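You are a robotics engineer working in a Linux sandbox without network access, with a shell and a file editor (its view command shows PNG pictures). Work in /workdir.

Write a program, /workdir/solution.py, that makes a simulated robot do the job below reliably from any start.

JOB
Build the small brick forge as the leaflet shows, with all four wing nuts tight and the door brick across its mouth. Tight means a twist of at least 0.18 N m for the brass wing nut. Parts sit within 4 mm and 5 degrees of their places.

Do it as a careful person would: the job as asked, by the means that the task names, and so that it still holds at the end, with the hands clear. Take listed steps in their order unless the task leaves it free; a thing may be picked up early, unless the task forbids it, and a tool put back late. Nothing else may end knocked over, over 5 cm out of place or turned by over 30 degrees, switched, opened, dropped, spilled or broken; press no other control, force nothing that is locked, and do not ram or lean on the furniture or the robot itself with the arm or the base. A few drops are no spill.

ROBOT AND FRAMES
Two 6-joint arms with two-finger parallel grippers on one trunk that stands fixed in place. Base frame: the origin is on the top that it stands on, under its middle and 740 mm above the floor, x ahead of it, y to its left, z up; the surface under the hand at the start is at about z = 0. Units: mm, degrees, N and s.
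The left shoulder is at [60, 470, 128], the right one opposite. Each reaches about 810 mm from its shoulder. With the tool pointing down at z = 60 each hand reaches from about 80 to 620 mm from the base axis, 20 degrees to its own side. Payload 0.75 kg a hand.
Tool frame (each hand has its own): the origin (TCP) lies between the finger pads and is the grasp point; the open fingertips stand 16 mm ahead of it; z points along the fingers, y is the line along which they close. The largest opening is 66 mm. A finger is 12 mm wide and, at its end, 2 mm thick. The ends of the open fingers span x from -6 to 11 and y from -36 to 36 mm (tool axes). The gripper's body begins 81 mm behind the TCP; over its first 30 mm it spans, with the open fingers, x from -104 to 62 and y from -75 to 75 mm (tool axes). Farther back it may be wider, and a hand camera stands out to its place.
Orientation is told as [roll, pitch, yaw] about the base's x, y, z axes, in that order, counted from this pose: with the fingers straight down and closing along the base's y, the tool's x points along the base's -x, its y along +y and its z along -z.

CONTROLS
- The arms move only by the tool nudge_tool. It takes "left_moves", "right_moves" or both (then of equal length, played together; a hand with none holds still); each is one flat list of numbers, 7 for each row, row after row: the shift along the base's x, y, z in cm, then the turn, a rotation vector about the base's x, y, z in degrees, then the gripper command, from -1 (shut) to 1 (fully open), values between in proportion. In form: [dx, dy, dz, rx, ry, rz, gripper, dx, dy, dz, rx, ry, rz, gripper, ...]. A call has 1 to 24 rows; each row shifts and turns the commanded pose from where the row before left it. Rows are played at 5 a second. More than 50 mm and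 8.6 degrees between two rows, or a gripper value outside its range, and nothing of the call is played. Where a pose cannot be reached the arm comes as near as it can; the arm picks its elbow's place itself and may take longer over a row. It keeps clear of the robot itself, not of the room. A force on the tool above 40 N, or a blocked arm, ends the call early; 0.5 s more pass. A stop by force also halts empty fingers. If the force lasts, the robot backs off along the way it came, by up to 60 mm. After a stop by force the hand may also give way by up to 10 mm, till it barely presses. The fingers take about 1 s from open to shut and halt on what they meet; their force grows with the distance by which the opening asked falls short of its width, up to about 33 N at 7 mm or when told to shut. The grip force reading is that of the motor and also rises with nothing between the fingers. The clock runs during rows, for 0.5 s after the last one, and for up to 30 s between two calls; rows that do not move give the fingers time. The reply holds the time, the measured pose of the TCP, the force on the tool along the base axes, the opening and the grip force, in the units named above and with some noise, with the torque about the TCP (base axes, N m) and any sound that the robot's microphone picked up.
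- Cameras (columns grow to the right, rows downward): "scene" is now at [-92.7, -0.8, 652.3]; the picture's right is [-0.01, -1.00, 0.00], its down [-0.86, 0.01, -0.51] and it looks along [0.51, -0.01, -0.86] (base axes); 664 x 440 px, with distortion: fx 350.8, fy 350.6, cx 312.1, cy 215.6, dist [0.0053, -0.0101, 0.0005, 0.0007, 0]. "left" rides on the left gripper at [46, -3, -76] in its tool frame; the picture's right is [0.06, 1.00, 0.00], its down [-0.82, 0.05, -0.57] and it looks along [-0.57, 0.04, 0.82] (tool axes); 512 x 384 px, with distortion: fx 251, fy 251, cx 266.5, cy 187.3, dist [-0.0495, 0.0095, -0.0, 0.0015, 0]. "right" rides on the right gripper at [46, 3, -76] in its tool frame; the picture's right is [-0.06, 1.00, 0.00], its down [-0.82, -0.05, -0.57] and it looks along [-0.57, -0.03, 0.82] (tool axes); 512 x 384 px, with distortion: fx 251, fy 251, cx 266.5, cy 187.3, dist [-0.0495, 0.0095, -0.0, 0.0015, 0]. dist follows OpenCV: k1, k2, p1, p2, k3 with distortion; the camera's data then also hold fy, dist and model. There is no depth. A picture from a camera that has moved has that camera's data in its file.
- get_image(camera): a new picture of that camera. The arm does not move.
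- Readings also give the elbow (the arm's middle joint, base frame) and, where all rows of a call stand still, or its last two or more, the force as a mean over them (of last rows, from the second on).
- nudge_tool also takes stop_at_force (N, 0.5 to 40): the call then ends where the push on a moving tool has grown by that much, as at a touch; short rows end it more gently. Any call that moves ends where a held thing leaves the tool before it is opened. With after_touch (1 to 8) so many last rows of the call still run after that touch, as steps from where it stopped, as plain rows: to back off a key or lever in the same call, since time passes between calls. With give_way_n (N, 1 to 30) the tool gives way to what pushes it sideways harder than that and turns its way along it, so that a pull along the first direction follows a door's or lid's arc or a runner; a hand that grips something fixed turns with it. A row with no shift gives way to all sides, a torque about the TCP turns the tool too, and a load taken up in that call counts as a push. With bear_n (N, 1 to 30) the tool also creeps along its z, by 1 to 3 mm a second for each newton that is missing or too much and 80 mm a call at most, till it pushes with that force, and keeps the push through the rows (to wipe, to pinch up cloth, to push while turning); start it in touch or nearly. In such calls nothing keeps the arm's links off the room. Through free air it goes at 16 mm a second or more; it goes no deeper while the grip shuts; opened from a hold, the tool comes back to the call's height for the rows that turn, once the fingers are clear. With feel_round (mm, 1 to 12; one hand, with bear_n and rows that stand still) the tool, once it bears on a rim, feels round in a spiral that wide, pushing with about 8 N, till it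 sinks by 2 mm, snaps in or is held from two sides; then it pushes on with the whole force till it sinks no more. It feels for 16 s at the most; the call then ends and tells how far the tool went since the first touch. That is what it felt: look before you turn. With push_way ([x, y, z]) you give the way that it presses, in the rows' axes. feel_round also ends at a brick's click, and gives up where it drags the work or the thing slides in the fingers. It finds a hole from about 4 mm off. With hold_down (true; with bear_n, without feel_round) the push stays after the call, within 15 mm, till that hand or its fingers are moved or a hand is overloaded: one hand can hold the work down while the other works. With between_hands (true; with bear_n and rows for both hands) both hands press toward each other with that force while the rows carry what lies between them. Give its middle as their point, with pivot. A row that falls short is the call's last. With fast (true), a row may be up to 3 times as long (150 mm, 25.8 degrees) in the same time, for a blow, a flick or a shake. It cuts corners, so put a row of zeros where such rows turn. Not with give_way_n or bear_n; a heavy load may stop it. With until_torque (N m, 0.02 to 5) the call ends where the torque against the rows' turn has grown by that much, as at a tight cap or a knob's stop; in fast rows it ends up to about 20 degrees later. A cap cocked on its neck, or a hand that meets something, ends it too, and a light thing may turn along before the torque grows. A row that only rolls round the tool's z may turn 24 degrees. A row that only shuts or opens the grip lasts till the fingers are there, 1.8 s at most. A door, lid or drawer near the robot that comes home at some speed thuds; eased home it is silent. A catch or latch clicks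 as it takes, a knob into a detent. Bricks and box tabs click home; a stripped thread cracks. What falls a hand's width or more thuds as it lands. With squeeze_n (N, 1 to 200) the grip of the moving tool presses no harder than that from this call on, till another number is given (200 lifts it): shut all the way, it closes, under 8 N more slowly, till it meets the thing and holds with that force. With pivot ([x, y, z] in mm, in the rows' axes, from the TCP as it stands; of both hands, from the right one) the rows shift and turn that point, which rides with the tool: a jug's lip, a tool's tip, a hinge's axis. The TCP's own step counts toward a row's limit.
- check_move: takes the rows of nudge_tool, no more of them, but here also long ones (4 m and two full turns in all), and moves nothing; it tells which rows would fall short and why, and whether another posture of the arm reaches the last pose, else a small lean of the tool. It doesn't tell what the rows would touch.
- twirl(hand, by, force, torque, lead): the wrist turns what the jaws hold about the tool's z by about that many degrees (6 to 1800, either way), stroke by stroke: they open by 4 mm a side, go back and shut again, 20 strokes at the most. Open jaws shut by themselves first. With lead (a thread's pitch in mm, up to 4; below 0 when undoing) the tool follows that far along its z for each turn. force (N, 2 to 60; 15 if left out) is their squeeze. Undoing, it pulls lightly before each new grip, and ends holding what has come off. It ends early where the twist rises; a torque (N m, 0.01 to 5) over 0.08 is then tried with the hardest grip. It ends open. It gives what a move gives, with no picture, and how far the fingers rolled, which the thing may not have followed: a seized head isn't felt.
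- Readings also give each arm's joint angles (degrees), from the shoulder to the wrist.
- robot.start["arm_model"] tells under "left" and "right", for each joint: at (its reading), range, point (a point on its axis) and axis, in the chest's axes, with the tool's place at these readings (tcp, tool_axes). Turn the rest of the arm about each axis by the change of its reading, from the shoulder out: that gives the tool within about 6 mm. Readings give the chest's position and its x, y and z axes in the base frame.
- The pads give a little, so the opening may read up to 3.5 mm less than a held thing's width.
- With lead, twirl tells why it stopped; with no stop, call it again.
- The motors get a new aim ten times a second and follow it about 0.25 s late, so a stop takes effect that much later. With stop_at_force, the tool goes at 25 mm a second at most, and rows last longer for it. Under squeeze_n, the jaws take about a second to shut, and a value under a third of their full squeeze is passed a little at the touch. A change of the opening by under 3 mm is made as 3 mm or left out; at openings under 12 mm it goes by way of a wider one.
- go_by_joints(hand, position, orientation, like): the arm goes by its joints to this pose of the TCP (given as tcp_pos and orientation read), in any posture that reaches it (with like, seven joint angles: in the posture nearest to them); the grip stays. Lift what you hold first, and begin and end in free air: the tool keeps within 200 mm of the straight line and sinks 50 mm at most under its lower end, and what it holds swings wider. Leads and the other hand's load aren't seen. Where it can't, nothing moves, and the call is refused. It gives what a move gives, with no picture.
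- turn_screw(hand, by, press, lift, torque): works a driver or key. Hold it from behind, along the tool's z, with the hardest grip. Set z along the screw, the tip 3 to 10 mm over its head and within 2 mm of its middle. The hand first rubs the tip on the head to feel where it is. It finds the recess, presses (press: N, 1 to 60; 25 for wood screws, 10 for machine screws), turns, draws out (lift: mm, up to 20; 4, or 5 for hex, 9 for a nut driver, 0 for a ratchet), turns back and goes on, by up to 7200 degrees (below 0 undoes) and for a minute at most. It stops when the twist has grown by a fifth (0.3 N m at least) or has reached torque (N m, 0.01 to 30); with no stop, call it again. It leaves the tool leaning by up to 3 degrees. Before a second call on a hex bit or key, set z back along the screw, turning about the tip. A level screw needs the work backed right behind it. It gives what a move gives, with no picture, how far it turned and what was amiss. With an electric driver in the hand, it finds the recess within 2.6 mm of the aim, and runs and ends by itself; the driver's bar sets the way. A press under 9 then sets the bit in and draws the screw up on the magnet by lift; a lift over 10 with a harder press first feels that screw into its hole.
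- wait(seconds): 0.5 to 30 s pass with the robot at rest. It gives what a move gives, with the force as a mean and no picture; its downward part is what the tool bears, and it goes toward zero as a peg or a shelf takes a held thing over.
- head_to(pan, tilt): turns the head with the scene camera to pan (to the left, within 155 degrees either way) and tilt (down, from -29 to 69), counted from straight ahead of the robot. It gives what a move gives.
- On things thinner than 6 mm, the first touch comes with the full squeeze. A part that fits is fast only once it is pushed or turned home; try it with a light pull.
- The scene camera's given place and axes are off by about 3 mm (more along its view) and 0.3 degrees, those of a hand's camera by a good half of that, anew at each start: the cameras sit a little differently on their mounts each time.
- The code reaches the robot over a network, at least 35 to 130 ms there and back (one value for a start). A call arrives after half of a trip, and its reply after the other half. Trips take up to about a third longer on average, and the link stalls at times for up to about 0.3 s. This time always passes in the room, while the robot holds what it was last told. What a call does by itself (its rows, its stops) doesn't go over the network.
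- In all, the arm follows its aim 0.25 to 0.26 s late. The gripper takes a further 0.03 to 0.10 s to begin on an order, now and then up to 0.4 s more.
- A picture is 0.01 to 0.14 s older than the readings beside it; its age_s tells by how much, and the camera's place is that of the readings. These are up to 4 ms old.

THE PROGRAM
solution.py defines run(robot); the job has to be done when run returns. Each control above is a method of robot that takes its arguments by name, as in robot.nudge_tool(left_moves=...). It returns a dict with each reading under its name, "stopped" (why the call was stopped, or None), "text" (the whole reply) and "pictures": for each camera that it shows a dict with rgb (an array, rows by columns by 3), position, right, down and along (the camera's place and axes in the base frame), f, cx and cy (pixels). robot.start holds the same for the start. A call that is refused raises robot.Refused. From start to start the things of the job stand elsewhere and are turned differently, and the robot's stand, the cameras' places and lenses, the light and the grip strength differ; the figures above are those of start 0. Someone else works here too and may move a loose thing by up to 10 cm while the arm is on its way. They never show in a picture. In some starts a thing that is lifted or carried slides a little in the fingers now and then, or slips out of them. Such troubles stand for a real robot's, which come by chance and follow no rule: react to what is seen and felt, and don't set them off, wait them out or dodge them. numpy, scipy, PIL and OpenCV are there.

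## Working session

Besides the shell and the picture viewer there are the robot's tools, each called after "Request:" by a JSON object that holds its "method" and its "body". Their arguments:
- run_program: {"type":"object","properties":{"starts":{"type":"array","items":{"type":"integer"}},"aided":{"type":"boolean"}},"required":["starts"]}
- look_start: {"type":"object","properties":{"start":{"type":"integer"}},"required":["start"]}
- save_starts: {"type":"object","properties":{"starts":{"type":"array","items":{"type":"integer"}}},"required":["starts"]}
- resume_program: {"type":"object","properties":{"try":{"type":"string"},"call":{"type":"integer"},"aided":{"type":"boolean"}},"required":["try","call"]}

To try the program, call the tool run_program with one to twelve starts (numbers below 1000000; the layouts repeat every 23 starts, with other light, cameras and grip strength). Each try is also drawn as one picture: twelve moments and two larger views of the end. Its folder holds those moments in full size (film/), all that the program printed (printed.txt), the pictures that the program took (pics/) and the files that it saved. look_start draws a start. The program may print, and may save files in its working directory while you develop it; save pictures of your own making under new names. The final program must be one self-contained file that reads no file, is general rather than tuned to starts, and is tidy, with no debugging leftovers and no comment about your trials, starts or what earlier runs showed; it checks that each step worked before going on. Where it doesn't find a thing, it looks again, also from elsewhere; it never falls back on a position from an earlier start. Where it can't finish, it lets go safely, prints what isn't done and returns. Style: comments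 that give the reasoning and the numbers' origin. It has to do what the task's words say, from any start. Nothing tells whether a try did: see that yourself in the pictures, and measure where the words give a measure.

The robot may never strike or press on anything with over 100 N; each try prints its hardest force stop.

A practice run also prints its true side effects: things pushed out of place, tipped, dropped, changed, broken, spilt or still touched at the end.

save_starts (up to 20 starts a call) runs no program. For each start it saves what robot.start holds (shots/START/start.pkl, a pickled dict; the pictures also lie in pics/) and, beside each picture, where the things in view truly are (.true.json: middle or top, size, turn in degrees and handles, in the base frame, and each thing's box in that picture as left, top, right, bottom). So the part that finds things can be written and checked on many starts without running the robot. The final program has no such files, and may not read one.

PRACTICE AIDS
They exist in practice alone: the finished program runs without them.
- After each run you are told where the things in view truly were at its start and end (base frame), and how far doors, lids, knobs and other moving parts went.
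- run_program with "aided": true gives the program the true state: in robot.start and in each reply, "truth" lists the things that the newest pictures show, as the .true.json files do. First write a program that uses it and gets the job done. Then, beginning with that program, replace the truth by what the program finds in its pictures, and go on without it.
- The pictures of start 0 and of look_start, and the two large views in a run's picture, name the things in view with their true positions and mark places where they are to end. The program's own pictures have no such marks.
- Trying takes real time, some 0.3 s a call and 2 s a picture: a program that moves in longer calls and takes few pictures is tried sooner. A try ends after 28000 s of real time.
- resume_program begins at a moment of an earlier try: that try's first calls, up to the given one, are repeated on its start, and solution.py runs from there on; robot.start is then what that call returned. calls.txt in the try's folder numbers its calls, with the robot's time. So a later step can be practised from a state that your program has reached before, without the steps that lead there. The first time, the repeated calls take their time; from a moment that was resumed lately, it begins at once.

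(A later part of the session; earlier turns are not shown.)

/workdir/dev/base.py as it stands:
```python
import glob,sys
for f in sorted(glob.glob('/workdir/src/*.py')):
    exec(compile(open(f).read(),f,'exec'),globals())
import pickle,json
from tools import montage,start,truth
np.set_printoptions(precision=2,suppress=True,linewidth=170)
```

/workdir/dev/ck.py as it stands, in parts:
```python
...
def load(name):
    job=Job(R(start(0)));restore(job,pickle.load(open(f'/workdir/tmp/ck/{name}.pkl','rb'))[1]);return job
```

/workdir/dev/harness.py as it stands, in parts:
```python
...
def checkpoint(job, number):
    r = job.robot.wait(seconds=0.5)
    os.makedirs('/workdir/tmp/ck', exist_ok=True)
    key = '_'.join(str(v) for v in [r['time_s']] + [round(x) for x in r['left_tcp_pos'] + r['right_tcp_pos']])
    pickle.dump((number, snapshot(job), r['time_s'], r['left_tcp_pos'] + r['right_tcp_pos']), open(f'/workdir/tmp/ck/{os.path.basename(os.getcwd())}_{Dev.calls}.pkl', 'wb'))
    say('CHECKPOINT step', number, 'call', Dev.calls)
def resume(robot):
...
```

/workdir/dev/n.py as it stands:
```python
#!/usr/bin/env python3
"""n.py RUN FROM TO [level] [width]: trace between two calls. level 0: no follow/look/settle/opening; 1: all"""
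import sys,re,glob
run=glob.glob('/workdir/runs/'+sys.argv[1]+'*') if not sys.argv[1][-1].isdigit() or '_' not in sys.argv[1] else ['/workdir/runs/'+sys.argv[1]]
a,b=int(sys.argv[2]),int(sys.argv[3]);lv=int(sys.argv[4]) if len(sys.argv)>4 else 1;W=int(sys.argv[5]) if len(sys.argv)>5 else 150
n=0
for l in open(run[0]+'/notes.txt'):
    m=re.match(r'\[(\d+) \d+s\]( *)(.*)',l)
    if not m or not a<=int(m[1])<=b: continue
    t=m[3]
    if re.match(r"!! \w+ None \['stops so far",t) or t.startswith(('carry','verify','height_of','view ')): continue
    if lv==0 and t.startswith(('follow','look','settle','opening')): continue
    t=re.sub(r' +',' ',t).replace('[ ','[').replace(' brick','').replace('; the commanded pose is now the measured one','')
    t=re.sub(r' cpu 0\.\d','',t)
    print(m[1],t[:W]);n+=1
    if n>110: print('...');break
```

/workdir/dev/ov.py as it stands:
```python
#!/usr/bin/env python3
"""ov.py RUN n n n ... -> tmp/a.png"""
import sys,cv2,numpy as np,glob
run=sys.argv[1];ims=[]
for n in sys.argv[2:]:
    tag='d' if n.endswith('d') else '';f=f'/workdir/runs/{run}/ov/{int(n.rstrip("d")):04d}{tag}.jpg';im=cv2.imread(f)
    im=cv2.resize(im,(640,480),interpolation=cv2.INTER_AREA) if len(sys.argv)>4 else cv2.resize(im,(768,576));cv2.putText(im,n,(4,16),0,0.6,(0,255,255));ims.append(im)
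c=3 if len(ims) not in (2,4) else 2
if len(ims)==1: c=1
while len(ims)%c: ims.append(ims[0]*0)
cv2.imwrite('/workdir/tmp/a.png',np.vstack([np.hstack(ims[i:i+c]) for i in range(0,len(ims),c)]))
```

```bash
cd /workdir; grep CHECK runs/032_start117/notes.txt | tr '\n' ' ' | sed 's/CHECKPOINT//g'; echo; python3 dev/n.py 032_start117 726 830 9 230 | cut -c1-200 | grep -v "^[0-9]* follow 1 14"
```

```text
[22 38s]  step 0 call 22 [61 120s]  step 1 call 61 [85 162s]  step 2 call 85 [108 193s]  step 3 call 108 [135 238s]  step 4 call 135 [170 285s]  step 5 call 170 [198 324s]  step 6 call 198 [226 359s]  step 7 call 226 [254 396s]  step 8 call 254 [279 430s]  step 9 call 279 [331 503s]  step 10 call 331 [457 727s]  step 11 call 457 [593 975s]  step 12 call 593 [842 1383s]  step 13 call 842 [990 1646s]  step 14 call 990 [1018 1687s]  step 15 call 1018 [1103 1793s]  step 16 call 1103 
727 roll -129 -> 89.4 tips [-51.3 60.2 147. ] [-49.4 61.5 147.1] lean 20.0 q3 45 tw 0.1 w 16.8 17.6
730 look left corr [0. 0. -0.] 0.0 burner:0.90 strap:0.98 base:0.87 roof b:0.97 short :0.83 wall b:0.93 wing n:0.94(0.9,6.2)
730 height 2.08 wing nut@[453. 7.3 141.2]/72 [([409.0, 55.0, 74.0], 101.0), ([449.0, 2.0, 149.0], -107.0)]
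730 run_down left wing nut@[453. 7.3 141.2]/72 [[-0.56 0.8 0.22]
733 roll -124 -> 89.7 tips [-50.8 60.5 144.5] [-50. 60.3 145.7] lean 19.8 q3 45 tw 0.09 w 16.5 16.8
737 roll -129 -> 89.5 tips [-51.5 60.4 146.1] [-48.7 60.8 149.5] lean 20.1 q3 45 tw 0.08 w 17.1 16.2
740 look left corr [0. -0. 0.] 0.0 burner:0.87 strap:1.00 base:0.87 roof b:0.97 short :0.77 wall b:0.88 wing n:0.91(0.3,3.4)
740 height 1.13 wing nut@[452.8 7.2 140.2]/75 [([409.0, 55.0, 74.0], 101.0), ([449.0, 2.0, 148.0], -106.0)]
740 tighten left wing nut@[452.8 7.2 140.2]/75 [[-0.56 0.8 0.22]
742 follow 1 10 contact lag [-0.1 -0.2 -2.5] at [450.5 10.2 160.8] q3 45 F [10.7, -13.6, 4.7] w 24.1
742 settle [-0.1 -0.1 -2.5 0.2 0.1 0.1] -> [-0.13 -0.13 -2.47 0.22 0.06 0.07] 0 calls
743 follow 1 6 lag [-0.1 0.4 -2.4] at [450.8 9.7 160.7] q3 45 F [4.4, -6.4, 7.1] w 24.1
744 follow 1 6 lag [-0. -0.1 -2.2] at [450.8 9.7 160.5] q3 45 F [-10.1, 12.5, 1.2] w 24.4
745 follow 1 6 lag [-0.3 0.2 -2.3] at [451.2 9.4 160.6] q3 45 F [-0.3, 0.5, 9.1] w 24.4
747 !! nudge_tool stopped in row 16 (left hand): the held thing left the tool ['stopped in row 16 (left hand): the held thing left the tool']
747 roll -126 -> 29.1 STOP tips [-49.3 62.3 144.2] [-47.8 58. 142.6] lean 19.4 q3 47 tw 0.07 w 12.3 9.5
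749 follow 1 42 lag [-0.8 -2.2 3. ] at [450.3 13.4 186.8] q3 39 F [-10.9, 13.6, -5.7] w 42.3
750 look left corr [0.1 0.1 0.2] 0.1 burner:0.95 base:0.34 wing n:0.30 strap:0.10 roof b:0.03 roof b:0.04 strap:0.12 wall b:0.09 wing n:0.22
750 FORGE MOVED [10.1 0.9] [0.74, 0.75, 0.9, 0.88, 0.69, 0.45, 0.3, 0.22]
751 look left corr [0.1 -0. -0. ] 0.0 burner:0.94 wing n:0.96 base:0.96 strap:0.38 roof b:0.91 wall b:0.78 roof b:0.97 strap:0.50 wing n:0.97(0.6,33.8)
751 height 1.15 wing nut@[459.5 -0.7 140.2]/-38 [([417.0, 47.0, 74.0], 100.0), ([456.0, -6.0, 148.0], 142.0)]
751 tighten left wing nut@[459.5 -0.7 140.2]/-38 [[-0.56 0.8 0.22]
753 follow 1 10 contact lag [-1.2 -1.3 -1.8] at [458.3 3.4 160.1] q3 38 F [7.1, -7.6, 12.8] w 24.4
754 settle [-1.2 -1.3 -1.8 0.1 0.2 -0.4] -> [-0.73 -1.17 -2.04 0.1 0.38 0.53] 1 calls
755 follow 1 6 lag [-0.5 0.3 -1.9] at [458.3 3. 160.1] q3 39 F [-6.2, 7.6, 9.0] w 24.4
756 follow 1 6 lag [-1. 1.4 -1.9] at [459.4 1.5 160.1] q3 37 F [-10.5, 12.6, 7.1] w 24.4
757 follow 1 6 lag [-0.3 0.2 -1.9] at [459.8 1.2 160.1] q3 38 F [2.7, -4.9, 17.6] w 24.4
759 !! nudge_tool stopped in row 5 (left hand): the torque grew by the amount asked ['stopped in row 5 (left hand): the torque grew by the amount asked']
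759 roll -15 -> 17.1 STOP tips [-55. 62.3 144.7] [-52.4 65.4 145.2] lean 21.2 q3 38 tw -0.1 w 12.6 12.6
761 follow 1 42 lag [1.1 -1.1 4.5] at [455.2 4.2 185.3] q3 29 F [-10.3, 12.0, -6.1] w 41.4
762 look left corr [-0.1 -0. -0.1] 0.0 burner:0.98 wing n:0.96 roof b:0.84 strap:0.36 roof b:0.80 strap:0.24 base:0.82 wall b:1.00 wing n:0.93(0.2,13.4)
762 height 1.24 wing nut@[459.7 -0.6 140.3]/-47 [([417.0, 47.0, 74.0], 100.0), ([456.0, -6.0, 148.0], 133.0)]
762 run_down left wing nut@[459.7 -0.6 140.3]/-47 [[-0.56 0.8 0.22]
765 !! nudge_tool stopped in row 6 (left hand): the torque grew by the amount asked ['stopped in row 6 (left hand): the torque grew by the amount asked']
765 roll -6 -> 48.5 STOP tips [-53.1 58.2 144.2] [-50.8 57. 146. ] lean 19.3 q3 38 tw 0.26 w 17.4 14.0
768 look left corr [0. -0.1 -0.1] 0.1 burner:0.91 roof b:0.91 base:0.70 wall b:0.72 strap:0.96 roof b:0.85 short :0.76 strap:0.55 wing n:0.92(0.3,4.1)
768 height 1.48 wing nut@[459.7 -0.5 140.5]/-67 [([417.0, 47.0, 74.0], 100.0), ([456.0, -6.0, 148.0], 113.0)]
768 tighten left wing nut@[459.7 -0.5 140.5]/-67 [[-0.56 0.8 0.22]
770 follow 1 10 contact lag [1.2 0. 0.7] at [456.1 2.3 157.8] q3 39 F [13.4, -17.6, 4.3] w 24.4
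771 settle [1.2 0. 0.7 0. 0. 0. ] -> [0.62 0.39 0.46 0.08 0.24 -0.57] 1 calls
773 !! nudge_tool stopped in row 5 (left hand): the torque grew by the amount asked ['stopped in row 5 (left hand): the torque grew by the amount asked']
773 roll 14 -> 48.5 STOP tips [-51.4 61.1 145.5] [-49.8 61.2 147.5] lean 20.5 q3 39 tw 0.2 w 12.0 11.8
774 !! nudge_tool stopped in row 2 (left hand): the held thing left the tool ['stopped in row 2 (left hand): the held thing left the tool']
774 roll 49 -> 52.4 STOP tips [-49.8 61.2 147.5] [-47.1 62.1 151.5] lean 20.6 q3 38 tw 0.08 w 11.8 8.1
777 look left corr [-0.3 0.1 -0.2] 0.0 base:0.53 strap:0.57 short :0.55 roof b:0.75 roof b:0.96 wall b:0.04 burner:0.96 strap:1.00 short :0.58 wing n:0.93(1.3,24.5)
777 height 2.59 wing nut@[460.2 -0.7 141.6]/-70 [([418.0, 46.0, 74.0], 100.0), ([457.0, -7.0, 148.0], 111.0)]
777 run_down left wing nut@[460.2 -0.7 141.6]/-70 [[-0.56 0.8 0.22]
780 !! nudge_tool stopped in row 4 (left hand): the torque grew by the amount asked ['stopped in row 4 (left hand): the torque grew by the amount asked']
780 roll 18 -> 47.2 STOP tips [-49.2 61.6 143.2] [-46.3 62.6 143.2] lean 19.5 q3 37 tw 0.15 w 17.9 21.0
783 look left corr [-0.2 0.6 -0.1] 0.0 burner:1.00 base:0.76 roof b:0.94 wall b:0.62 strap:0.93 roof b:0.89 short :0.62 strap:0.55 wing n:0.91(0.8,2.5)
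783 height 1.89 wing nut@[460. -0.8 140.9]/-72 [([418.0, 46.0, 74.0], 100.0), ([457.0, -7.0, 148.0], 106.0)]
783 tighten left wing nut@[460. -0.8 140.9]/-72 [[-0.56 0.8 0.22]
785 follow 1 10 contact lag [-0.3 -0.6 0.6] at [457.9 2.6 158.4] q3 37 F [14.2, -16.4, 4.3] w 24.1
785 settle [-0.2 -0.7 0.6 -0.1 -0.1 -0.1] -> [-0.24 -0.67 0.62 -0.09 -0.07 -0.08] 0 calls
787 !! nudge_tool stopped in row 3 (left hand): the torque grew by the amount asked ['stopped in row 3 (left hand): the torque grew by the amount asked']
787 roll -159 -> -140.5 STOP tips [-51. 60. 145.1] [-51.1 59.5 146.8] lean 19.7 q3 36 tw 0.06 w 11.8 11.5
788 roll -141 -> -137.9 tips [-51.1 59.5 146.8] [-51.3 59.2 146.9] lean 19.8 q3 37 tw 0.27 w 11.5 11.8
789 roll -138 -> -133.9 tips [-51.3 59.2 146.9] [-51.9 57.1 147.6] lean 19.6 q3 37 tw 0.26 w 11.8 10.9
790 !! nudge_tool stopped in row 2 (left hand): the held thing left the tool ['stopped in row 2 (left hand): the held thing left the tool']
790 roll -134 -> -128.4 STOP tips [-51.9 57.1 147.6] [-50.3 56.6 149.4] lean 19.3 q3 36 tw -0.03 w 10.9 7.6
792 follow 1 42 lag [0.3 -0.2 4.3] at [456.7 3. 185.5] q3 26 F [-10.7, 12.6, -4.6] w 41.7
793 look left corr [0.5 -0. -0.1] 0.1 base:0.54 door b:0.92 strap:0.84 roof b:0.88 roof b:0.88 wall b:0.63 wing n:0.59 wall b:0.52 strap:0.87 wing n:0.93(0.9,19.2)
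793 height 1.16 wing nut@[460.4 -1.6 140.2]/-74 [([418.0, 46.0, 74.0], 100.0), ([457.0, -7.0, 148.0], 106.0)]
793 tighten left wing nut@[460.4 -1.6 140.2]/-74 [[-0.56 0.8 0.22]
795 follow 1 10 contact lag [0.3 -0.3 0.2] at [457.7 1.6 158.2] q3 37 F [13.9, -16.1, 5.1] w 23.5
795 settle [0.3 -0.4 0.2 -0.1 -0.1 -0.1] -> [0.29 -0.36 0.17 -0.15 -0.11 -0.14] 0 calls
797 !! nudge_tool stopped in row 4 (left hand): the torque grew by the amount asked ['stopped in row 4 (left hand): the torque grew by the amount asked']
797 roll -158 -> -138.6 STOP tips [-51.6 61.1 143. ] [-51.5 59.2 143.6] lean 19.2 q3 36 tw 0.01 w 12.9 12.6
798 roll -139 -> -137.1 tips [-51.5 59.2 143.6] [-51.6 59.1 143.7] lean 19.2 q3 36 tw 0.32 w 12.6 12.6
799 roll -137 -> -133.9 tips [-51.6 59.1 143.7] [-52. 58.9 143.6] lean 19.2 q3 36 tw 0.41 w 12.6 12.9
800 roll -134 -> -129.6 tips [-52. 58.9 143.6] [-52.3 57.9 144. ] lean 19.1 q3 36 tw 0.41 w 12.9 12.9
801 roll -130 -> -125.7 tips [-52.3 57.9 144. ] [-53.1 56.7 144.4] lean 19.2 q3 37 tw 0.37 w 12.9 12.6
803 follow 1 42 lag [1.6 0.9 2.2] at [455.6 1.3 187.6] q3 27 F [-9.4, 13.4, -4.4] w 42.3
804 look left corr [-0. 0.1 -0.5] 0.1 base:0.57 strap:0.71 door b:0.93 roof b:0.96 wing n:0.81 roof b:0.94 wall b:1.00 wall b:0.46 strap:0.16 wing n:0.96(0.3,21.0)
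804 height 1.31 wing nut@[460.5 -1.7 140.4]/-75 [([418.0, 46.0, 74.0], 100.0), ([457.0, -7.0, 148.0], 106.0)]
804 run_down left wing nut@[460.5 -1.7 140.4]/-75 [[-0.56 0.8 0.22]
807 !! nudge_tool stopped in row 4 (left hand): the torque grew by the amount asked ['stopped in row 4 (left hand): the torque grew by the amount asked']
807 roll -157 -> -133.7 STOP tips [-49. 61.2 140.2] [-48.3 61.6 140.3] lean 19.2 q3 36 tw 0.15 w 18.8 20.2
810 look left corr [0. 0. 0.1] 0.0 base:0.86 door b:0.91 strap:0.84 roof b:0.90 roof b:0.88 wing n:0.81 wall b:1.00 wall b:0.57 strap:0.96 wing n:0.87(0.6,7.5)
810 height 0.71 wing nut@[460.5 -1.7 139.8]/-83 [([418.0, 46.0, 74.0], 100.0), ([457.0, -7.0, 148.0], 98.0)]
810 tighten left wing nut@[460.5 -1.7 139.8]/-83 [[-0.56 0.8 0.22]
812 follow 1 10 contact lag [1.1 0.4 2.4] at [456.9 0.9 155.9] q3 36 F [14.9, -17.9, 4.0] w 24.1
813 settle [1.2 0.3 2.5 -0.3 -0.4 -0.1] -> [0.9 -0.23 0.18 -0.25 -0.28 -0.41] 1 calls
815 !! nudge_tool stopped in row 3 (left hand): the torque grew by the amount asked ['stopped in row 3 (left hand): the torque grew by the amount asked']
815 roll -149 -> -134.2 STOP tips [-51.2 60.9 143. ] [-51.4 59.6 143.2] lean 19.5 q3 37 tw -0.02 w 12.9 12.6
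816 roll -134 -> -132.9 tips [-51.4 59.6 143.2] [-51.5 59.5 143.2] lean 19.5 q3 37 tw 0.33 w 12.6 12.6
817 roll -133 -> -129.6 tips [-51.5 59.5 143.2] [-51.7 59.1 143.3] lean 19.4 q3 36 tw 0.47 w 12.6 13.2
819 TROUBLE the wing nut does not get tight
819 recover
821 follow 2 14 lag [0.1 -0.7 2.6] at [460. 4.2 181.9] q3 28 F [-10.0, 11.5, -3.9] w 30.2
822 screw_down wing nut@[460.5 -1.7 139.8]/-92
823 follow 1 42 lag [2.2 2.8 -3. ] at [227.8 537.2 273. ] q3 113 F [4.8, 0.5, 2.6] w 30.2
824 follow 1 42 lag [3.9 -0.6 1.7] at [453.2 -4.9 188.1] q3 36 F [-8.8, -11.5, -4.5] w 41.7
825 look right corr [-0.4 0.4 -0.3] 0.1 strap:0.65 roof b:0.85 base:0.59 burner:0.74 door b:0.94 wall b:0.53 roof b:0.78 strap:0.97 wall b:0.81 wing n:0.74 wall b:0.88 short :1.00 wing n:0.89(0.5,9.7)
825 height 0.25 wing nut@[460.8 -2. 139.4]/-82 [([418.0, 46.0, 74.0], 100.0), ([457.0, -7.0, 148.0], 98.0)]
825 tighten right wing nut@[460.8 -2. 139.4]/-82 [[-0.59 -0.78 0.22]
827 follow 1 10 contact lag [1.4 -0.5 -2.5] at [456.8 -4.6 160.8] q3 43 F [10.7, 14.3, 5.3] w 23.8
828 settle [1.3 -0.5 -2.5 -0. 0.1 -0. ] -> [1.19 -0.53 -2.65 -0.08 0.18 0.58] 1 calls
829 follow 1 6 lag [0.1 0.1 -2.4] at [456.9 -4.5 160.7] q3 43 F [1.6, 3.3, 8.5] w 23.8
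830 follow 1 6 lag [-0. -0. -2.4] at [457. -4.4 160.7] q3 43 F [2.6, 3.4, 11.6] w 24.1
```

```bash
cd /workdir; cat > dev/ns.py <<'P'
#!/usr/bin/env python3
"""nut sequences"""
import sys,re
for run in sys.argv[1:]:
    out=''
    for l in open(run+'/notes.txt'):
        s=l.split(']',1)[-1].strip()
        if s.startswith('screw_down'): out+='\n  ';mode=None;lean=None
        elif s.startswith('height '): out+=f' h{float(s.split()[1]):.1f}'
        elif s.startswith('run_down'): out+=' R';mode='R'
        elif s.startswith('tighten'): out+=' T';mode='T';first=True
        elif s.startswith('roll'):
            m=re.match(r'roll (\S+) -> (\S+) (STOP)?.*lean (\S+) q3 \S+ tw (\S+)',s);a=float(m[2])-float(m[1])
            if lean is None: lean=m[4];out+=f'(L{float(lean):.0f})'
            if mode=='R': out+='.' if not m[3] else f'!{a:.0f}'
            elif first: out+=f'{a:.0f}{"!" if m[3] else ""}';first=False
            else: out+=f',{m[5][1:] if m[5][0]=="0" else m[5]}'
        elif 'FORGE MOVED' in s: out+=' MOVED'
    print(run[5:],out)
P
python3 dev/ns.py runs/032_*
```

```text
032_start115 
   h7.7 R(L0)....... h2.8 R... h1.0 T200 h1.1 T161!,.25,.3,.32,.42,.42 h1.0
   h6.7 R(L0)....... h2.8 R... h1.4 R. h1.3 R!218 h0.6 T38!,.25,.31,.33,.38,.4,.44 h0.6
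   h7.3 R(L0)....... h3.0 R.... h1.2 T200 h1.1 T53!,.24,.31,.3,.36,.41,.44 h1.0
   h7.1 R(L0)....... h3.1 R.... h1.5 R!191 h1.6 T33!,.21,.37,.46 h1.4
032_start117 
   h7.1 R(L1)....... h3.0 R.... h0.9 T186!,.23,.32,.36,.42,.46 h0.5
   h6.6 R(L0)....... h2.7 R... h1.4 R. h1.3 R!193 h0.9 T33!,.28,.44 h1.1
   h7.7 R(L20)..... h5.5 R.. h4.7 R. h4.5 R...... h2.1 R.. h1.1 T155! MOVED h1.1 T32! h1.2 R!54 h1.5 T34!,.08 h2.6 R!29 h1.9 T18!,.27,.26,-0.03 h1.2 T19!,.32,.41,.41,.37 h1.3 R!23 h0.7 T15!,.33,.47
   h0.2 T(L21)18!,.33,.37,.42,.63 h0.1
   h7.2 R(L1). h6.6 R. h6.1 R....... h2.5 R... h1.2 R!144 h0.8 T25!,.25,.36,.38,.46 h0.7
032_start122 
   h7.0 R(L1). h6.7 R....... h2.8 R... h0.8 T200 h0.9 T107!,.25,.33,.36,.39,.43,.42,.47 h1.0
   h7.4 R(L3). h7.5 R....... h3.8 R....!140 h1.5 T30!,.28,.37,.39,.45 h1.6
   h7.3 R(L0)....... h3.6 R..... h0.9 T120!,.23,.32,.36,.36,.44 h0.9
   h7.3 R(L0)....... h3.5 R....!198 h1.6 T30!,.26,.35,.36,.36,.49 h1.4
032_start124 
   h7.6 R(L3). h7.4 R....... h3.4 R.... h1.4 R!89 h1.0 T27!,.24,.26,.31,.36,.36,.39,.42,.46 h1.2
   h7.1 R(L0)....... h3.3 R.... h1.2 T182!,.2,.31,.31,.34,.4,.44 h0.5
   h7.0 R(L0)....... h3.4 R.... h1.3 R. h1.4 R!53 h1.6 T29!,.14,.22,.5 h1.6
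   h7.2 R(L0)....... h3.2 R.... h1.3 R!190 h1.4 T32!,.13,.3,.4,.5 h1.1
032_start125 
   h7.2 R(L1). h7.0 R....... h2.6 R... h1.1 T200 h1.2 R!119 h1.0 T28!,.28,.33,.41,.43,.43 h1.2
   h7.0 R(L2)....... h3.0 R.... h1.1 T183!,.22,.29,.28,.33,.41,.41,.48 h0.6
   h7.1 R(L0)....... h3.5 R.... h1.8 R.!133 h1.1 T32!,.12,.3,.42,.46 h1.2
   h7.2 R(L0)....... h3.4 R.... h1.5 R. h1.5 R!53 h1.1 T30!,.13,.27,.51 h1.3
032_start127 
   h7.1 R(L1). h6.7 R....... h2.8 R... h1.3 R!186 h0.8 T31!,.16,.22,.29,.39,.43 h0.9
   h7.0 R(L0)....... h3.2 R. h2.9 R...!197 h1.2 T29!,.24,.32,.39,.42,.43,.47 h1.1
   h7.4 R(L0)....... h3.5 R.... h1.6 R!185 h1.4 T28!,.22,.29,.37,.4,.43 h0.9
   h7.6 R(L0)....... h3.5 R....!198 h1.3 T29!,.22,.35,.42,.44 h0.7 MOVED MOVED MOVED
032_start129  MOVED MOVED
   h7.0 R(L1). h6.8 R....... h3.0 R.... h0.8 T120!,.25,.26,.32,.3,.37,.36,.44 h0.9
   h6.8 R(L7)....... h3.5 R..... h1.2 R!125 h1.7 T30!,.19,.21,.27,.36,.39,.43 h1.7
   h7.6 R(L0)....... h4.2 R.....!128 h0.8 T34!,.15,.26,.39,.41,.45 h1.0
   h7.4 R(L1)....... h3.4 R.... h1.8 R!192 h1.9 T29!,.13,.23,.36,.42,.48 h0.9
032_start131 
032_start132 
   h7.3 R(L7)....... h3.2 R.... h1.3 R!211 h0.9 T23!,.26,.32,.37,.4,.44 h1.0
   h7.3 R(L0)....... h3.2 R.... h1.1 T184!,.22,.28,.35,.37,.39,.41,.48 h0.9
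   h7.7 R(L1)....... h3.2 R.... h0.9 T199 h1.1 T51!,.25,.32,.37,.42,.44 h1.1
   h7.3 R(L1)....... h3.3 R. h3.2 R. h2.9 R. h2.3 R. h2.2 R.!75 h1.1 T26!,.29,.41,.43 h1.2
032_start133 
   h7.5 R(L1). h7.5 R....... h3.4 R.... h1.5 R!154 h1.7 T26!,.32,.46 h1.9
   h7.3 R(L0)....... h3.0 R.... h0.9 T170!,.19,.27,.34,.36,.42,.43,.44 h1.1
   h7.2 R(L0)......!194 h3.6 T199 h3.7 R....!195 h1.3 T22!,.36,.44 h1.2
   h7.1 R(L0)....... h2.6 R... h1.1 T200 h1.3 R!181 h1.1 T25!,.24,.37,.43 h1.1 MOVED
032_start135 
   h7.3 R(L3). h7.2 R....... h3.2 R.... h1.4 R!96 h0.8 T26!,.31,.38,.42,.45,.44 h1.0
   h7.1 R(L0)....... h3.0 R.... h1.1 T194!,.26,.35,.37,.46 h0.9
   h7.0 R(L0)....... h3.2 R.... h1.5 R. h1.6 R!54 h1.3 T28!,.27,.42,.46 h1.9
   h7.3 R(L1)....... h3.4 R.... h1.5 R!194 h1.6 T31!,.31,.46 h1.2
032_start136 
   h7.2 R(L2)....... h2.6 R... h1.2 T199 h0.9 T164!,.25,.25,.3,.36,.43,.44 h0.9
   h7.7 R(L0)....... h3.5 R....!196 h1.1 T24!,.36,.4,.45 h1.3
   h7.0 R(L0)....... h2.9 R.... h0.9 T174!,.24,.31,.35,.38,.43,.43,.49 h0.5
   h7.5 R(L0)....... h3.0 R.... h1.0 T180!,.25,.23,.29,.31,.39,.48 h0.7
```

```bash
cd /workdir; python3 dev/n.py 032_start127 985 1085 9 230 | cut -c1-215 | grep -v "!!"
```

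```text
985 look left corr [-0. 0.1 -0. ] 0.0 roof b:1.00 burner:0.97 wing n:0.60 burner*:0.64
986 follow 1 6 contact lag [-0.7 0.3 1.9] at [346.3 -125.8 248.7] q3 51 F [6.7, -7.9, -5.1] w 20.8
987 follow 1 10 lag [0.8 1. 1.3] at [344.2 -125.5 246.9] q3 54 F [11.1, -14.8, -0.7] w 20.8
988 look left corr [-0. 0. -0.] 0.0 burner:0.97 roof b:0.95 burner*:0.57(0.8,0.6)
990 settle [1. 1.4 1.6 0.4 -0.2 -0.2] -> [0.02 -0.32 0.39 0.07 -0.03 -0.38] 2 calls
991 follow 1 6 contact lag [0.3 -0.2 -2.8] at [345.7 -125.7 240.3] q3 54 F [-8.6, 10.3, -4.7] w 20.8
992 follow 4 9 contact lag [0.8 -1. -3.7] at [344.6 -124.4 200.2] q3 62 F [0.6, -1.1, 0.8] w 20.8
993 follow 1 9.0 contact lag [0.5 -0.6 -6.7] at [344.5 -124.4 200.2] q3 62 F [-1.1, 1.8, -0.3] w 20.8
994 opening (47,) 46.9 0.1
995 follow 4 14 lag [0.1 0.2 -8.9] at [344.5 -125.1 254.2] q3 54 F [2.3, -1.8, -4.3] w 46.9
995 check_place left burner@[344.2 -133.2 108. ]/-114 <[-1. -0.6 108. ] y-120 t0>
996 look left corr [0.2 -0. -0. ] 0.0 wing n:0.82 burner:0.92 strap:0.55 roof b:0.91 strap:0.90 wing n:0.68 wing n:0.70 base:0.88 burner:0.59(0.9,0.1)
997 CHECKPOINT step 16 call 997
997 step 16
998 look scene base:0.97 roof b:0.87 burner:0.90 strap:1.00 wall b:0.49 wall b:0.76 door b:0.96 wall b:0.96 burner:0.82 wall b:0.89 roof b:0.47
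998 route [2.7243371331130453,Stop(left <[502.2 16. 74.2] y180 t145> o39 d0),Goal(<[250.6 -141.8 38.1] y96 t0> True),Stop(left <[245.9 -139.6 112.4] y156 t145> o26 d0)] cpu 1.7
998 pick door@[507.8 16.1 -0.1]/120 Stop(left <[502.2 16. 74.2] y180 t145> o39 d0)
999 follow 6 42 lag [0.6 -0.8 -6.9] at [501.6 16.7 131.1] q3 44 F [8.6, -13.5, 0.8] w 38.9
1000 look left corr [0.1 -0.2 0.4] 0.0 door b:0.89(0.8,0.0)
1001 follow 3 14 lag [2.9 2.4 5.4] at [499.4 14.4 90.8] q3 50 F [1.4, -2.9, 2.2] w 38.9
1002 look left corr [0. 0. 0.] 0.0 door b:0.73
1003 follow 2 14 lag [-0.9 0.1 0.4] at [503.2 16.9 103.9] q3 49 F [4.4, -5.6, -4.3] w 38.9
1003 settle [-0.9 0.1 0.4 0.1 -0. -0.2] -> [-0.91 0.15 0.39 0.12 -0.03 -0.16] 0 calls
1004 follow 3 10 contact lag [-0.1 -0. -0.4] at [502.4 17.1 76.7] q3 52 F [0.9, -1.3, 3.2] w 38.9
1007 settle [-0.1 -0.1 -2.4 0.1 -0.4 -0.2] -> [0.22 -0.5 0.38 -0.28 -0.26 0.18] 3 calls
1008 opening (0,) 19.1 28.1
1009 follow 3 14 lag [1.1 -0.1 9.4] at [500.2 17.1 96.2] q3 48 F [3.4, -4.9, -9.1] w 19.1
1010 look left corr [0. -0. -0.] 0.0 door b*:0.67(1.9,1.2)
1010 place Goal(<[250.6 -141.8 38.1] y96 t0> True) Stop(left <[245.9 -139.6 112.4] y156 t145> o26 d0)
1012 follow 12 30 lag [-1.3 -1.3 6.5] at [228.6 -140.5 136.9] q3 32 F [-2.4, 18.3, -6.4] w 19.1
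1013 look left corr [-0.5 -0.2 0.1] 0.1 door b*:0.20 base:0.38 roof b:0.49 wing n:0.81 burner:0.79 strap:0.39 wall b:0.56
1013 TROUBLE the door does not show in the fingers
1013 recover
1015 route [2.8834691305163087,Stop(left <[228.2 -140.9 137. ] y154 t147> o0 d0),Goal(<[250.6 -141.8 38. ] y96 t0> True),Stop(left <[245.4 -140.1 113.3] y155 t146> o26 d0)] cpu 1.3
1015 place Goal(<[250.6 -141.8 38. ] y96 t0> True) Stop(left <[245.4 -140.1 113.3] y155 t146> o26 d0)
1016 follow 1 30 lag [1.3 0.6 -6.7] at [226.2 -142.5 150. ] q3 30 F [-1.4, 5.7, -7.3] w 19.1
1017 look left corr [-0.1 -0.2 0.2] 0.0 door b*:0.21 base:0.46 strap:0.53 wing n:0.86 roof b:0.89 burner:0.85 wall b:0.67
1017 thread_in left . 7.969628314604918
1018 follow 3 10 lag [1.2 0.4 2.9] at [244.2 -140.5 122.4] q3 38 F [3.5, -22.6, 0.6] w 19.1
1019 look left corr [0. 0.1 -0.2] 0.0 door b*:0.25 base:0.45 roof b:0.45 strap:0.43 wall b:0.56
1019 FORGE MOVED [1.5 0.6] [0.64, 0.94, 0.86, 0.91, 0.41]
1022 settle [2.4 1.5 2.9 0.2 0.2 -0.6] -> [0.4 0.5 1.12 -0.19 0.14 -0.12] 3 calls
1023 follow 1 6 contact lag [-3. 0.1 -5.8] at [249.1 -139.8 120. ] q3 38 F [-2.1, 16.5, 2.0] w 19.1
1024 look left corr [-0. 0. -0.1] 0.0 door b*:0.22 base:0.75 roof b:0.95 strap:0.35 wall b:0.89
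1025 follow 1 6 contact lag [0.1 -0.5 4.9] at [249. -139.3 120. ] q3 38 F [0.3, -0.4, -6.5] w 19.1
1026 follow 1 10 lag [-1.6 -0.4 4.8] at [248.5 -138.7 120.4] q3 38 F [0.6, -3.8, -7.4] w 19.1
1027 look left corr [0.1 0. -0. ] 0.0 door b*:0.21 base:0.65 roof b:1.00 strap:0.40 wall b:1.00
1033 settle [-2. -0.9 4.8 -0.3 0.2 -0.5] -> [0.12 -0.98 0.42 -0.38 -0.43 0.02] 6 calls
1034 follow 1 6 contact lag [0.6 1.9 -5.1] at [246.6 -140.3 119.4] q3 36 F [0.3, -2.3, 6.6] w 19.1
1035 look left corr [0. 0. 0.1] 0.0 door b*:0.16 base:0.63 strap:0.57 roof b:0.95 wall b:0.94 wall b:0.71
1035 TROUBLE the door does not show in the fingers
1035 recover
1037 follow 4 14 lag [2.4 1.3 13.5] at [244.4 -141.6 147.7] q3 18 F [0.1, -7.4, -3.3] w 19.1
1038 route [3.1059210776034485,Stop(left <[244.4 -141.6 147.7] y154 t147> o0 d0),Goal(<[103.3 -186.3 0. ] y65 t0> False),Stop(left <[99.7 -182.2 75.3] y124 t146> o26 d0)] cpu 6.8
1038 place Goal(<[103.3 -186.3 0. ] y65 t0> False) Stop(left <[99.7 -182.2 75.3] y124 t146> o26 d0)
1039 TROUBLE the left arm was stopped: stopped in row 4 (left hand): the force on the tool passed its limit at 40 N (the readings are from after the stop)
1039 recover
1041 follow 3 14 lag [3.1 -3.2 8.3] at [190.8 -155.5 108. ] q3 27 F [-1.7, 17.5, -6.7] w 19.1
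1042 route [4.700609018459327,Stop(left <[190.8 -155.5 108. ] y140 t150> o0 d0),Goal(<[252. -140.8 38. ] y95 t0> True),Stop(left <[246.8 -139.1 113.2] y154 t146> o26 d0)] cpu 1.0
1042 place Goal(<[252. -140.8 38. ] y95 t0> True) Stop(left <[246.8 -139.1 113.2] y154 t146> o26 d0)
1043 TROUBLE the left arm was stopped: stopped in row 3 (left hand): the force on the tool passed its limit at 40 N (the readings are from after the stop)
1043 recover
1045 follow 3 14 lag [1.5 1. 8.6] at [189.7 -154.3 112. ] q3 17 F [0.2, 9.4, -3.8] w 19.1
1046 route [6.700609018459327,Stop(left <[189.7 -154.3 112. ] y140 t151> o0 d0),Goal(<[252. -140.8 38. ] y95 t0> True),Stop(left <[246.8 -139.1 113.2] y154 t146> o26 d0)] cpu 1.2
1046 place Goal(<[252. -140.8 38. ] y95 t0> True) Stop(left <[246.8 -139.1 113.2] y154 t146> o26 d0)
1047 TROUBLE the left arm was stopped: stopped in row 4 (left hand): the force on the tool passed its limit at 40 N (the readings are from after the stop)
1047 recover
1049 follow 1 14 lag [0.9 -1.4 11.6] at [189. -152.8 79. ] q3 23 F [0.9, -3.3, 0.9] w 19.5
1050 route [2.9293366023115883,Stop(left <[189. -152.8 79. ] y140 t151> o0 d0),Goal(<[137. -110.1 0. ] y86 t0> False),Stop(left <[132. -107.6 75.3] y146 t146> o26 d0)] cpu 5.2
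1050 place Goal(<[137. -110.1 0. ] y86 t0> False) Stop(left <[132. -107.6 75.3] y146 t146> o26 d0)
1051 follow 1 30 lag [0.9 -0.1 4.3] at [131.1 -107.6 96.9] q3 67 F [-1.9, -17.5, -4.1] w 19.5
1052 follow 2 9 lag [-1.3 -0.9 -3. ] at [133.4 -106.8 80.3] q3 70 F [0.9, 0.7, 0.3] w 19.5
1053 follow 1 9.0 contact lag [-0.2 1.1 -3.4] at [133.5 -107.3 77.7] q3 70 F [-0.4, 7.8, 0.5] w 19.5
1054 opening (25.8,) 25.4 0.1
1055 follow 4 14 lag [-0.2 1.7 -5.3] at [132.9 -109.3 127.7] q3 65 F [-0.6, -1.7, -5.0] w 25.4
1056 look scene burner:0.89 roof b:0.84 strap:1.00 base:0.89 burner:0.81 wall b:0.29 wall b:0.73 roof b:0.85 strap:1.00
1056 route [0.8,Stop(right <[133.9 -109.9 75.5] y-4 t160> o39 d0),Goal(<[252. -141. 38.] y95 t0> True),Stop(right <[248.9 -141.2 113.4] y5 t160> o26 d0)] cpu 1.9
1056 pick door@[137. -110.1 0. ]/86 Stop(right <[133.9 -109.9 75.5] y-4 t160> o39 d0)
1058 follow 2 42 lag [-1.2 0.4 -3.9] at [231.2 539.6 273.9] q3 111 F [4.5, 1.2, 2.8] w 25.4
1060 follow 3 42 lag [-0.3 1.7 0.7] at [134.2 -111.6 124.7] q3 106 F [-0.5, 1.0, 3.7] w 38.6
1061 look right corr [-0.4 0. -0.2] 0.1 base:0.66 door b:0.90(2.4,4.6)
1062 follow 3 14 lag [0.6 -0.8 0.8] at [131.6 -110.6 96.7] q3 107 F [-0.5, -0.1, 4.3] w 38.6
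1063 look right corr [-0.1 -0. 0. ] 0.0 base:0.76 door b:0.83
1064 follow 1 14 lag [-0.4 -0.3 -1.5] at [132.5 -111.3 106.9] q3 107 F [0.9, 0.8, -4.5] w 38.6
1064 settle [-0.4 -0.3 -1.5 -0.2 0.1 -0.3] -> [-0.38 -0.3 -1.46 -0.25 0.12 -0.28] 0 calls
1065 follow 3 10 contact lag [-0.4 0. 0.1] at [132.5 -111.6 77.4] q3 109 F [0.1, 1.2, 3.2] w 38.6
1066 settle [-0.3 0.1 -1.9 0.2 -0.1 0.1] -> [-0.19 -0.27 -0.96 0.01 -0.19 0.14] 1 calls
1067 opening (0,) 19.1 28.0
1068 follow 3 14 lag [0.5 1.5 4. ] at [131.8 -112.3 102.3] q3 107 F [0.0, 1.3, -10.0] w 19.1
1069 look right corr [-0. -0. 0.] 0.0 base:0.76 door b*:0.91(0.7,0.5)
1069 place Goal(<[252.3 -140.8 37.9] y95 t0> True) Stop(right <[248.9 -141.2 113.4] y5 t160> o26 d0)
1070 follow 3 30 lag [-1.4 0.6 1.4] at [232.4 -142.9 142.3] q3 109 F [-0.5, 0.2, 0.1] w 19.1
1071 look right corr [-0.1 -0. -0. ] 0.1 roof b:0.93 strap:0.74 door b*:0.87 wall b:0.69 wall b:0.64 wall b:0.71 wall b:0.95 wing n:0.45 base:0.75
1071 thread_in right . 8.026970068294084
1072 follow 2 10 lag [1.5 0.2 0.1] at [247.6 -140.9 125.6] q3 110 F [0.5, 0.0, -0.3] w 19.1
1073 look right corr [-0. 0.3 0. ] 0.1 roof b:0.93 strap:0.97 door b*:0.89 base:0.62 wing n:0.53 wall b:0.67 wall b:0.61 wall b:0.83 wall b:0.82
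1075 settle [1.4 0. 0. 0.2 0. 0.1] -> [0.28 -0.74 0.19 -0.05 -0.08 -0.01] 2 calls
1076 follow 1 6 contact lag [-0.2 0.5 -0.8] at [248.9 -141. 115.4] q3 110 F [-0.2, -2.1, -1.3] w 19.1
1077 follow 1 9 contact lag [-1.1 0.6 -0.6] at [250.1 -141.5 116.2] q3 111 F [2.9, 8.7, -4.2] w 19.1
1078 look right corr [-0. -0. -0.] 0.0 strap:0.96 roof b:0.98 door b*:0.87 base:0.26 wall b:0.92 wall b:0.85
1079 settle [-1. 0.6 -0.6 0. 0.2 0.3] -> [0.08 -0.03 -0.33 -0.13 -0. -0.04] 1 calls
1080 follow 1 9.0 contact lag [-0.2 -0.1 -2.2] at [249. -140.9 114.7] q3 111 F [-1.5, -5.7, -1.5] w 19.1
1081 opening (25.8,) 26.1 0.1
1082 follow 4 14 lag [-0.1 -1. -4.6] at [249.1 -140.1 164.3] q3 105 F [0.5, 1.2, -6.0] w 26.1
1082 check_place right door@[252.3 -141. 38. ]/95 <[-95. -0. 38.] y90 t0>
1083 look right corr [0.1 0.2 0.1] 0.1 strap:0.79 wing n:0.61 base:0.83 wing n:0.50 roof b:0.54 wall b:0.50 wall b:0.25 door b:0.95
1083 FORGE MOVED [0.4 0.4] [0.96, 0.5, 0.25, 0.79, 0.88, 0.5, 0.61]
1083 finish
...
```

```bash
cd /workdir; python3 dev/n.py 032_start136 942 972 9 330 | cut -c1-300 | grep -v "look "; echo; python3 dev/n.py 032_start129 172 178 9 430 | cut -c1-400 | grep -v "look "; echo;  python3 dev/n.py 032_start129 566 600 9 430 | cut -c1-400 | grep -v "look "; echo; python3 dev/n.py 032_start124 998 1004 9 430 | cut -c1-400 | grep -v "look "
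```

```text
945 settle [0.5 -0.5 -7.3 0. 0.2 0.2] -> [-0.04 -0.37 -1.16 0.56 0.68 -0.41] 4 calls
946 opening (0,) 19.2 33.1
947 follow 3 14 lag [2.9 -1.8 5.9] at [648.9 184.8 101.4] q3 51 F [1.8, -0.4, -8.7] w 19.2
948 place Goal(<[249.6 101.5 0. ] y108 t0> False) Stop(left <[251.9 106.1 74.4] y-117 t145> o26 d0)
949 !! nudge_tool stopped in row 6 (left hand): the force on the tool passed its limit at 40 N (the readings are from after the stop) ['stops so far: 1, the hardest at 40 N', 'stopped in row 6 (left hand): the force on the tool passed its limit at 40 N (the readings are from after the stop)']
949 TROUBLE the left arm was stopped: stopped in row 6 (left hand): the force on the tool passed its limit at 40 N (the readings are from after the stop)
949 recover
951 route [3.801829274002917,Stop(left <[653.9 182.6 161.2] y-45 t144> o0 d0),Goal(<[164.3 100.5 0. ] y101 t0> False),Stop(left <[167.5 105.7 76.6] y-123 t144> o26 d0)] cpu 4.7
951 place Goal(<[164.3 100.5 0. ] y101 t0> False) Stop(left <[167.5 105.7 76.6] y-123 t144> o26 d0)
952 !! nudge_tool stopped in row 4 (left hand): the force on the tool passed its limit at 40 N (the readings are from after the stop) ['stops so far: 2, the hardest at 40 N', 'stopped in row 4 (left hand): the force on the tool passed its limit at 40 N (the readings are from after the stop)']
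952 TROUBLE the left arm was stopped: stopped in row 4 (left hand): the force on the tool passed its limit at 40 N (the readings are from after the stop)
952 recover
954 route [3.832955037641466,Stop(left <[653. 183.8 132.7] y-45 t144> o0 d0),Goal(<[213.6 95.8 0. ] y114 t0> False),Stop(left <[215.6 101.6 76.6] y-111 t144> o26 d0)] cpu 4.2
954 place Goal(<[213.6 95.8 0. ] y114 t0> False) Stop(left <[215.6 101.6 76.6] y-111 t144> o26 d0)
955 !! nudge_tool stopped in row 5 (left hand): the force on the tool passed its limit at 40 N (the readings are from after the stop) ['stops so far: 3, the hardest at 40 N', 'stopped in row 5 (left hand): the force on the tool passed its limit at 40 N (the readings are from after the stop)']
955 TROUBLE the left arm was stopped: stopped in row 5 (left hand): the force on the tool passed its limit at 40 N (the readings are from after the stop)
955 recover
957 route [3.847572583874867,Stop(left <[657.7 221.5 143.4] y-51 t148> o0 d0),Goal(<[151.9 118.8 0. ] y-146 t0> False),Stop(left <[145.9 119.8 76.6] y-11 t144> o26 d0)] cpu 4.0
957 place Goal(<[151.9 118.8 0. ] y-146 t0> False) Stop(left <[145.9 119.8 76.6] y-11 t144> o26 d0)
960 follow 11 30 lag [-0.6 3. 4.5] at [146.5 116.9 98.1] q3 119 F [0.3, 0.1, 0.8] w 19.0
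961 follow 2 9 lag [-12.5 1.1 -12.8] at [158.4 118.7 91.5] q3 121 F [3.8, 3.7, 18.6] w 19.1
962 follow 1 9.0 contact lag [-0.4 -1.3 -3.6] at [158.9 122.1 79.3] q3 121 F [2.3, 2.8, 4.2] w 19.0
963 opening (25.8,) 25.9 0.2
964 follow 4 14 lag [2.5 -3.1 -1.1] at [156.5 125.1 125.4] q3 117 F [0.5, -1.0, -5.2] w 25.8
965 route [0.8,Stop(right <[153.6 116.3 75.5] y124 t160> o39 d0),Goal(<[235.1 -100.7 38. ] y96 t0> True),Stop(right <[232.1 -101.1 113.4] y6 t160> o26 d0)] cpu 1.7
965 pick door@[151.9 118.8 0. ]/-146 Stop(right <[153.6 116.3 75.5] y124 t160> o39 d0)
967 follow 1 42 lag [-0.8 1.9 -1.7] at [230.8 538.1 271.7] q3 112 F [1.1, 0.1, -4.5] w 25.8
969 follow 8 42 lag [0. -0.2 -1.2] at [153.6 116.5 126.6] q3 50 F [3.0, 12.8, 2.4] w 38.6
970 refind . door@[151.9 118.8 0. ]/-146
970 found [('door@[167.7 117.6 -0. ]/-131', 0.79)]
970 found [('door@[167.6 117.6 -0. ]/-131', 0.79)]
970 TROUBLE the door is not where it was
970 recover

172 opening (0,) 35.5 21.9
173 follow 3 14 lag [1.5 0.1 3.5] at [587. 347.3 51.3] q3 87 F [1.2, -0.7, -7.2] w 35.5
174 place Goal(<[367.8 -38.6 86. ] y2 t0> True) Stop(left <[350.4 -39.4 93.2] y-178 t155> o45 d0)
176 !! nudge_tool None ['left hand out of reach, approached as far as the arm can: row 13 (row 13: the arm is stretched; short by 10.0 mm and 1.0 degrees)']
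176 TROUBLE the left arm was stopped: out of reach
176 recover

566 found [('wing nut@[154.3 -331. 8.3]/53', 0.89)]
567 route [5.168865113831127,Stop(right <[169.6 -342.7 16. ] y143 t136> o53 d0),Goal(<[117.2 -258.3 3.2] y-116 t20> False),Stop(right <[124.7 -262. 22.2] y-26 t132> o42 d0)] cpu 8.0
567 pick wing nut@[154.3 -331. 8.3]/53 Stop(right <[169.6 -342.7 16. ] y143 t136> o53 d0)
568 follow 3 42 lag [-1.7 0.9 1.8] at [171.3 -343.6 64.2] q3 145 F [0.7, 0.1, 4.1] w 52.9
570 follow 3 14 lag [0.9 1.3 -0.7] at [169.4 -343.1 38.7] q3 147 F [1.9, -0.4, 5.0] w 52.9
572 follow 2 14 lag [-0.8 -0.7 -1.6] at [171.3 -340.9 27.6] q3 147 F [-2.1, -2.7, 3.0] w 52.9
572 settle [-0.8 -0.7 -1.6 -0.1 0.3 0.4] -> [-0.78 -0.72 -1.62 -0.09 0.25 0.4 ] 0 calls
573 !! nudge_tool None ["right hand out of reach, approached as far as the arm can: row 2 (row 2: the arm would meet the robot's body; short by 7.0 mm and 2.0 degrees)"]
573 TROUBLE the right arm was stopped: out of reach
573 recover
576 route [7.727163237517225,Stop(right <[170.5 -341.6 16. ] y144 t136> o53 d0),Goal(<[533.7 -242.3 3.2] y64 t20> False),Stop(right <[526.3 -238.6 22.2] y154 t132> o42 d0)] cpu 8.7
576 pick wing nut@[155. -330.1 8.3]/53 Stop(right <[170.5 -341.6 16. ] y144 t136> o53 d0)
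577 follow 1 42 lag [2.9 1.3 1.7] at [167.6 -342.9 64.3] q3 145 F [-1.2, 0.4, -6.7] w 52.9
579 follow 3 14 lag [0.1 -0.7 0.4] at [170.4 -340.9 37.5] q3 146 F [2.1, -1.4, 3.1] w 52.9
581 follow 1 14 lag [0.5 0.4 -2.7] at [170.1 -341.7 28.7] q3 146 F [2.6, -0.7, 4.8] w 52.9
581 settle [0.5 0.4 -2.7 -0.2 -0.1 -0.3] -> [0.49 0.38 -2.72 -0.16 -0.07 -0.26] 0 calls
582 !! nudge_tool None ["right hand out of reach, approached as far as the arm can: row 2 (row 2: the arm would meet the robot's body; short by 7.0 mm and 2.0 degrees)"]
582 TROUBLE the right arm was stopped: out of reach
582 recover
585 route [7.968070095290518,Stop(right <[171.9 -342.2 14.6] y-36 t126> o53 d0),Goal(<[150.1 -277.3 3.2] y-120 t20> False),Stop(right <[156.1 -280.8 23.8] y150 t142> o42 d0)] cpu 13.2
585 pick wing nut@[155.1 -329.9 8.3]/54 Stop(right <[171.9 -342.2 14.6] y-36 t126> o53 d0)
586 !! nudge_tool None ["right hand out of reach, approached as far as the arm can: row 1 (row 1: the arm would meet the robot's body; short by 3.0 mm and 6.0 degrees)"]
586 TROUBLE the right arm was stopped: out of reach
586 recover
589 route [9.185331463479137,Stop(right <[170.6 -341.3 16. ] y144 t136> o53 d0),Goal(<[99.2 -179.9 3.2] y-123 t20> False),Stop(right <[106.2 -184.4 22.2] y-33 t132> o42 d0)] cpu 9.9
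589 pick wing nut@[155.1 -329.9 8.3]/54 Stop(right <[170.6 -341.3 16. ] y144 t136> o53 d0)
590 follow 1 42 lag [3. -0.6 -0.4] at [167.7 -340.7 66.4] q3 145 F [0.8, -0.5, -6.3] w 52.9
592 follow 3 14 lag [-0.9 -0.2 0.4] at [171.4 -341.4 37.6] q3 146 F [1.9, 0.6, 4.1] w 52.9
594 follow 1 14 lag [-1.8 -0.3 -2.7] at [172.4 -341.4 28.6] q3 146 F [2.0, 0.5, 3.0] w 52.9
595 settle [-1.8 -0.3 -2.7 -0.1 -0.1 -0. ] -> [0.44 -0.5 -0.53 0.07 0.23 0.05] 1 calls
596 !! nudge_tool None ["right hand out of reach, approached as far as the arm can: row 2 (row 2: the arm would meet the robot's body; short by 6.0 mm and 2.0 degrees)"]
596 TROUBLE the right arm was stopped: out of reach
596 recover
599 route [9.867685594747924,Stop(right <[169.8 -341.1 16.6] y-36 t142> o53 d0),Goal(<[145.2 -303.3 9.3] y-117 t112> False),Stop(right <[129. -294.9 17.6] y153 t142> o42 d0)] cpu 12.4
599 pick wing nut@[155. -330.4 8.3]/54 Stop(right <[169.8 -341.1 16.6] y-36 t142> o53 d0)

998 follow 5 14 lag [1.3 0.6 -0.1] at [137.7 357.7 129. ] q3 135 F [0.5, -1.5, 3.0] w 58.1
1000 follow 2 14 lag [-0.2 -0.7 0.4] at [139.5 358.9 113.5] q3 136 F [0.4, -1.2, 3.8] w 58.1
1000 settle [-0.2 -0.7 0.4 0. 0.3 0.1] -> [-0.23 -0.74 0.36 0.05 0.32 0.08] 0 calls
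1001 !! nudge_tool None ["left hand out of reach, approached as far as the arm can: row 4 (row 4: the arm would meet the robot's body; short by 4.0 mm and 0.0 degrees)"]
1001 TROUBLE the left arm was stopped: out of reach
1001 recover
1004 route [0.0,Stop(left <[141.3 357.5 83.9] y78 t120> o58 d0),Goal(<[336.9 -87. 108. ] y150 t0> True),Stop(left <[339. -79.1 191.7] y-105 t120> o47 d0)] cpu 1.0
1004 pick burner@[142.9 365.5 0.1]/-27 Stop(left <[141.3 357.5 83.9] y78 t120> o58 d0)
```

```bash
cd /workdir; grep -o "leaflet@[^']*" runs/032_start136/notes.txt | sort | uniq -c; grep CHECK runs/032_start136/notes.txt | tail -1; cat dev/ck.py; python3 - <<'P'
import pickle,numpy as np
np.set_printoptions(precision=1,suppress=True,linewidth=200)
f=open('/workdir/runs/032_start136/moves.pkl','rb')
while True:
    try: m=pickle.load(f)
    except EOFError: break
    if 946<m['call']<962: print(m['call'],m['q0'],np.array(m['path']) if len(m['path'])<12 else '',m['q'])
P
python3 dev/ov.py 032_start136 $(ls runs/032_start136/ov | sed 's/.jpg//' | grep -v d | awk '$1+0>=932 && $1+0<=970{print $1+0}' | tail -4)
```

```text
      2 leaflet@[561.4 -88.6  -0. ]/-0
[932 1673s] CHECKPOINT step 16 call 932
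"""load a checkpoint offline: job=load('030_start2_1190')"""
from base import *
import os,time
_h=open('/workdir/dev/harness.py').read()
exec(_h[_h.index('def brief'):_h.index('def trace')]);exec(_h[_h.index('def restore'):_h.index('def checkpoint')])
class Dev: calls=0
class R:
    Refused=KeyError
    def __init__(s,st): s.start=st
def load(name):
    job=Job(R(start(0)));restore(job,pickle.load(open(f'/workdir/tmp/ck/{name}.pkl','rb'))[1]);return job
947 [ -21.9   46.2   54.2  -17.4   48.8 -149.7] [[ -21.9   45.8   53.1  -17.    50.3 -150.3]
 [ -21.9   45.4   51.9  -16.7   51.8 -150.9]
 [ -21.9   45.1   50.6  -16.3   53.4 -151.5]] [ -21.9   45.3   50.9  -15.9   54.1 -151.5]
960 [ -19.8   43.3   45.7  -10.2   61.7 -149. ] [[ -19.8   44.2   38.4   -9.7   68.1 -150.2]
 [ -19.7   39.7   42.5  -10.3   63.4 -149.3]
 [ -19.7   36.3   43.9  -10.8   60.5 -148.7]
 [ -19.6   33.    44.7  -11.5   57.  -147.9]
 [ -19.5   27.8   47.9  -12.4   53.2 -146.9]
 [ -93.8   -5.4   93.4   34.7   89.1   97.2]
 [ -93.8   -5.1  101.6   35.2   82.2   92.2]
 [ -93.8   -3.7  107.9   36.2   76.    87.6]
 [ -93.9   -1.8  112.6   37.5   70.8   83.3]
 [ -93.9    0.5  116.1   39.    66.3   79.3]
 [ -93.9    3.4  119.    41.    61.9   75.1]] [-93.5   4.3 118.7  40.7  61.1  75.3]
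961 [-93.5   4.3 118.7  40.7  61.1  75.3] [[-93.7   5.1 119.9  41.7  59.8  73.4]
 [-93.9   6.1 121.   42.8  58.5  71.4]] [-92.7   4.8 120.7  44.8  59.2  70.1]
```

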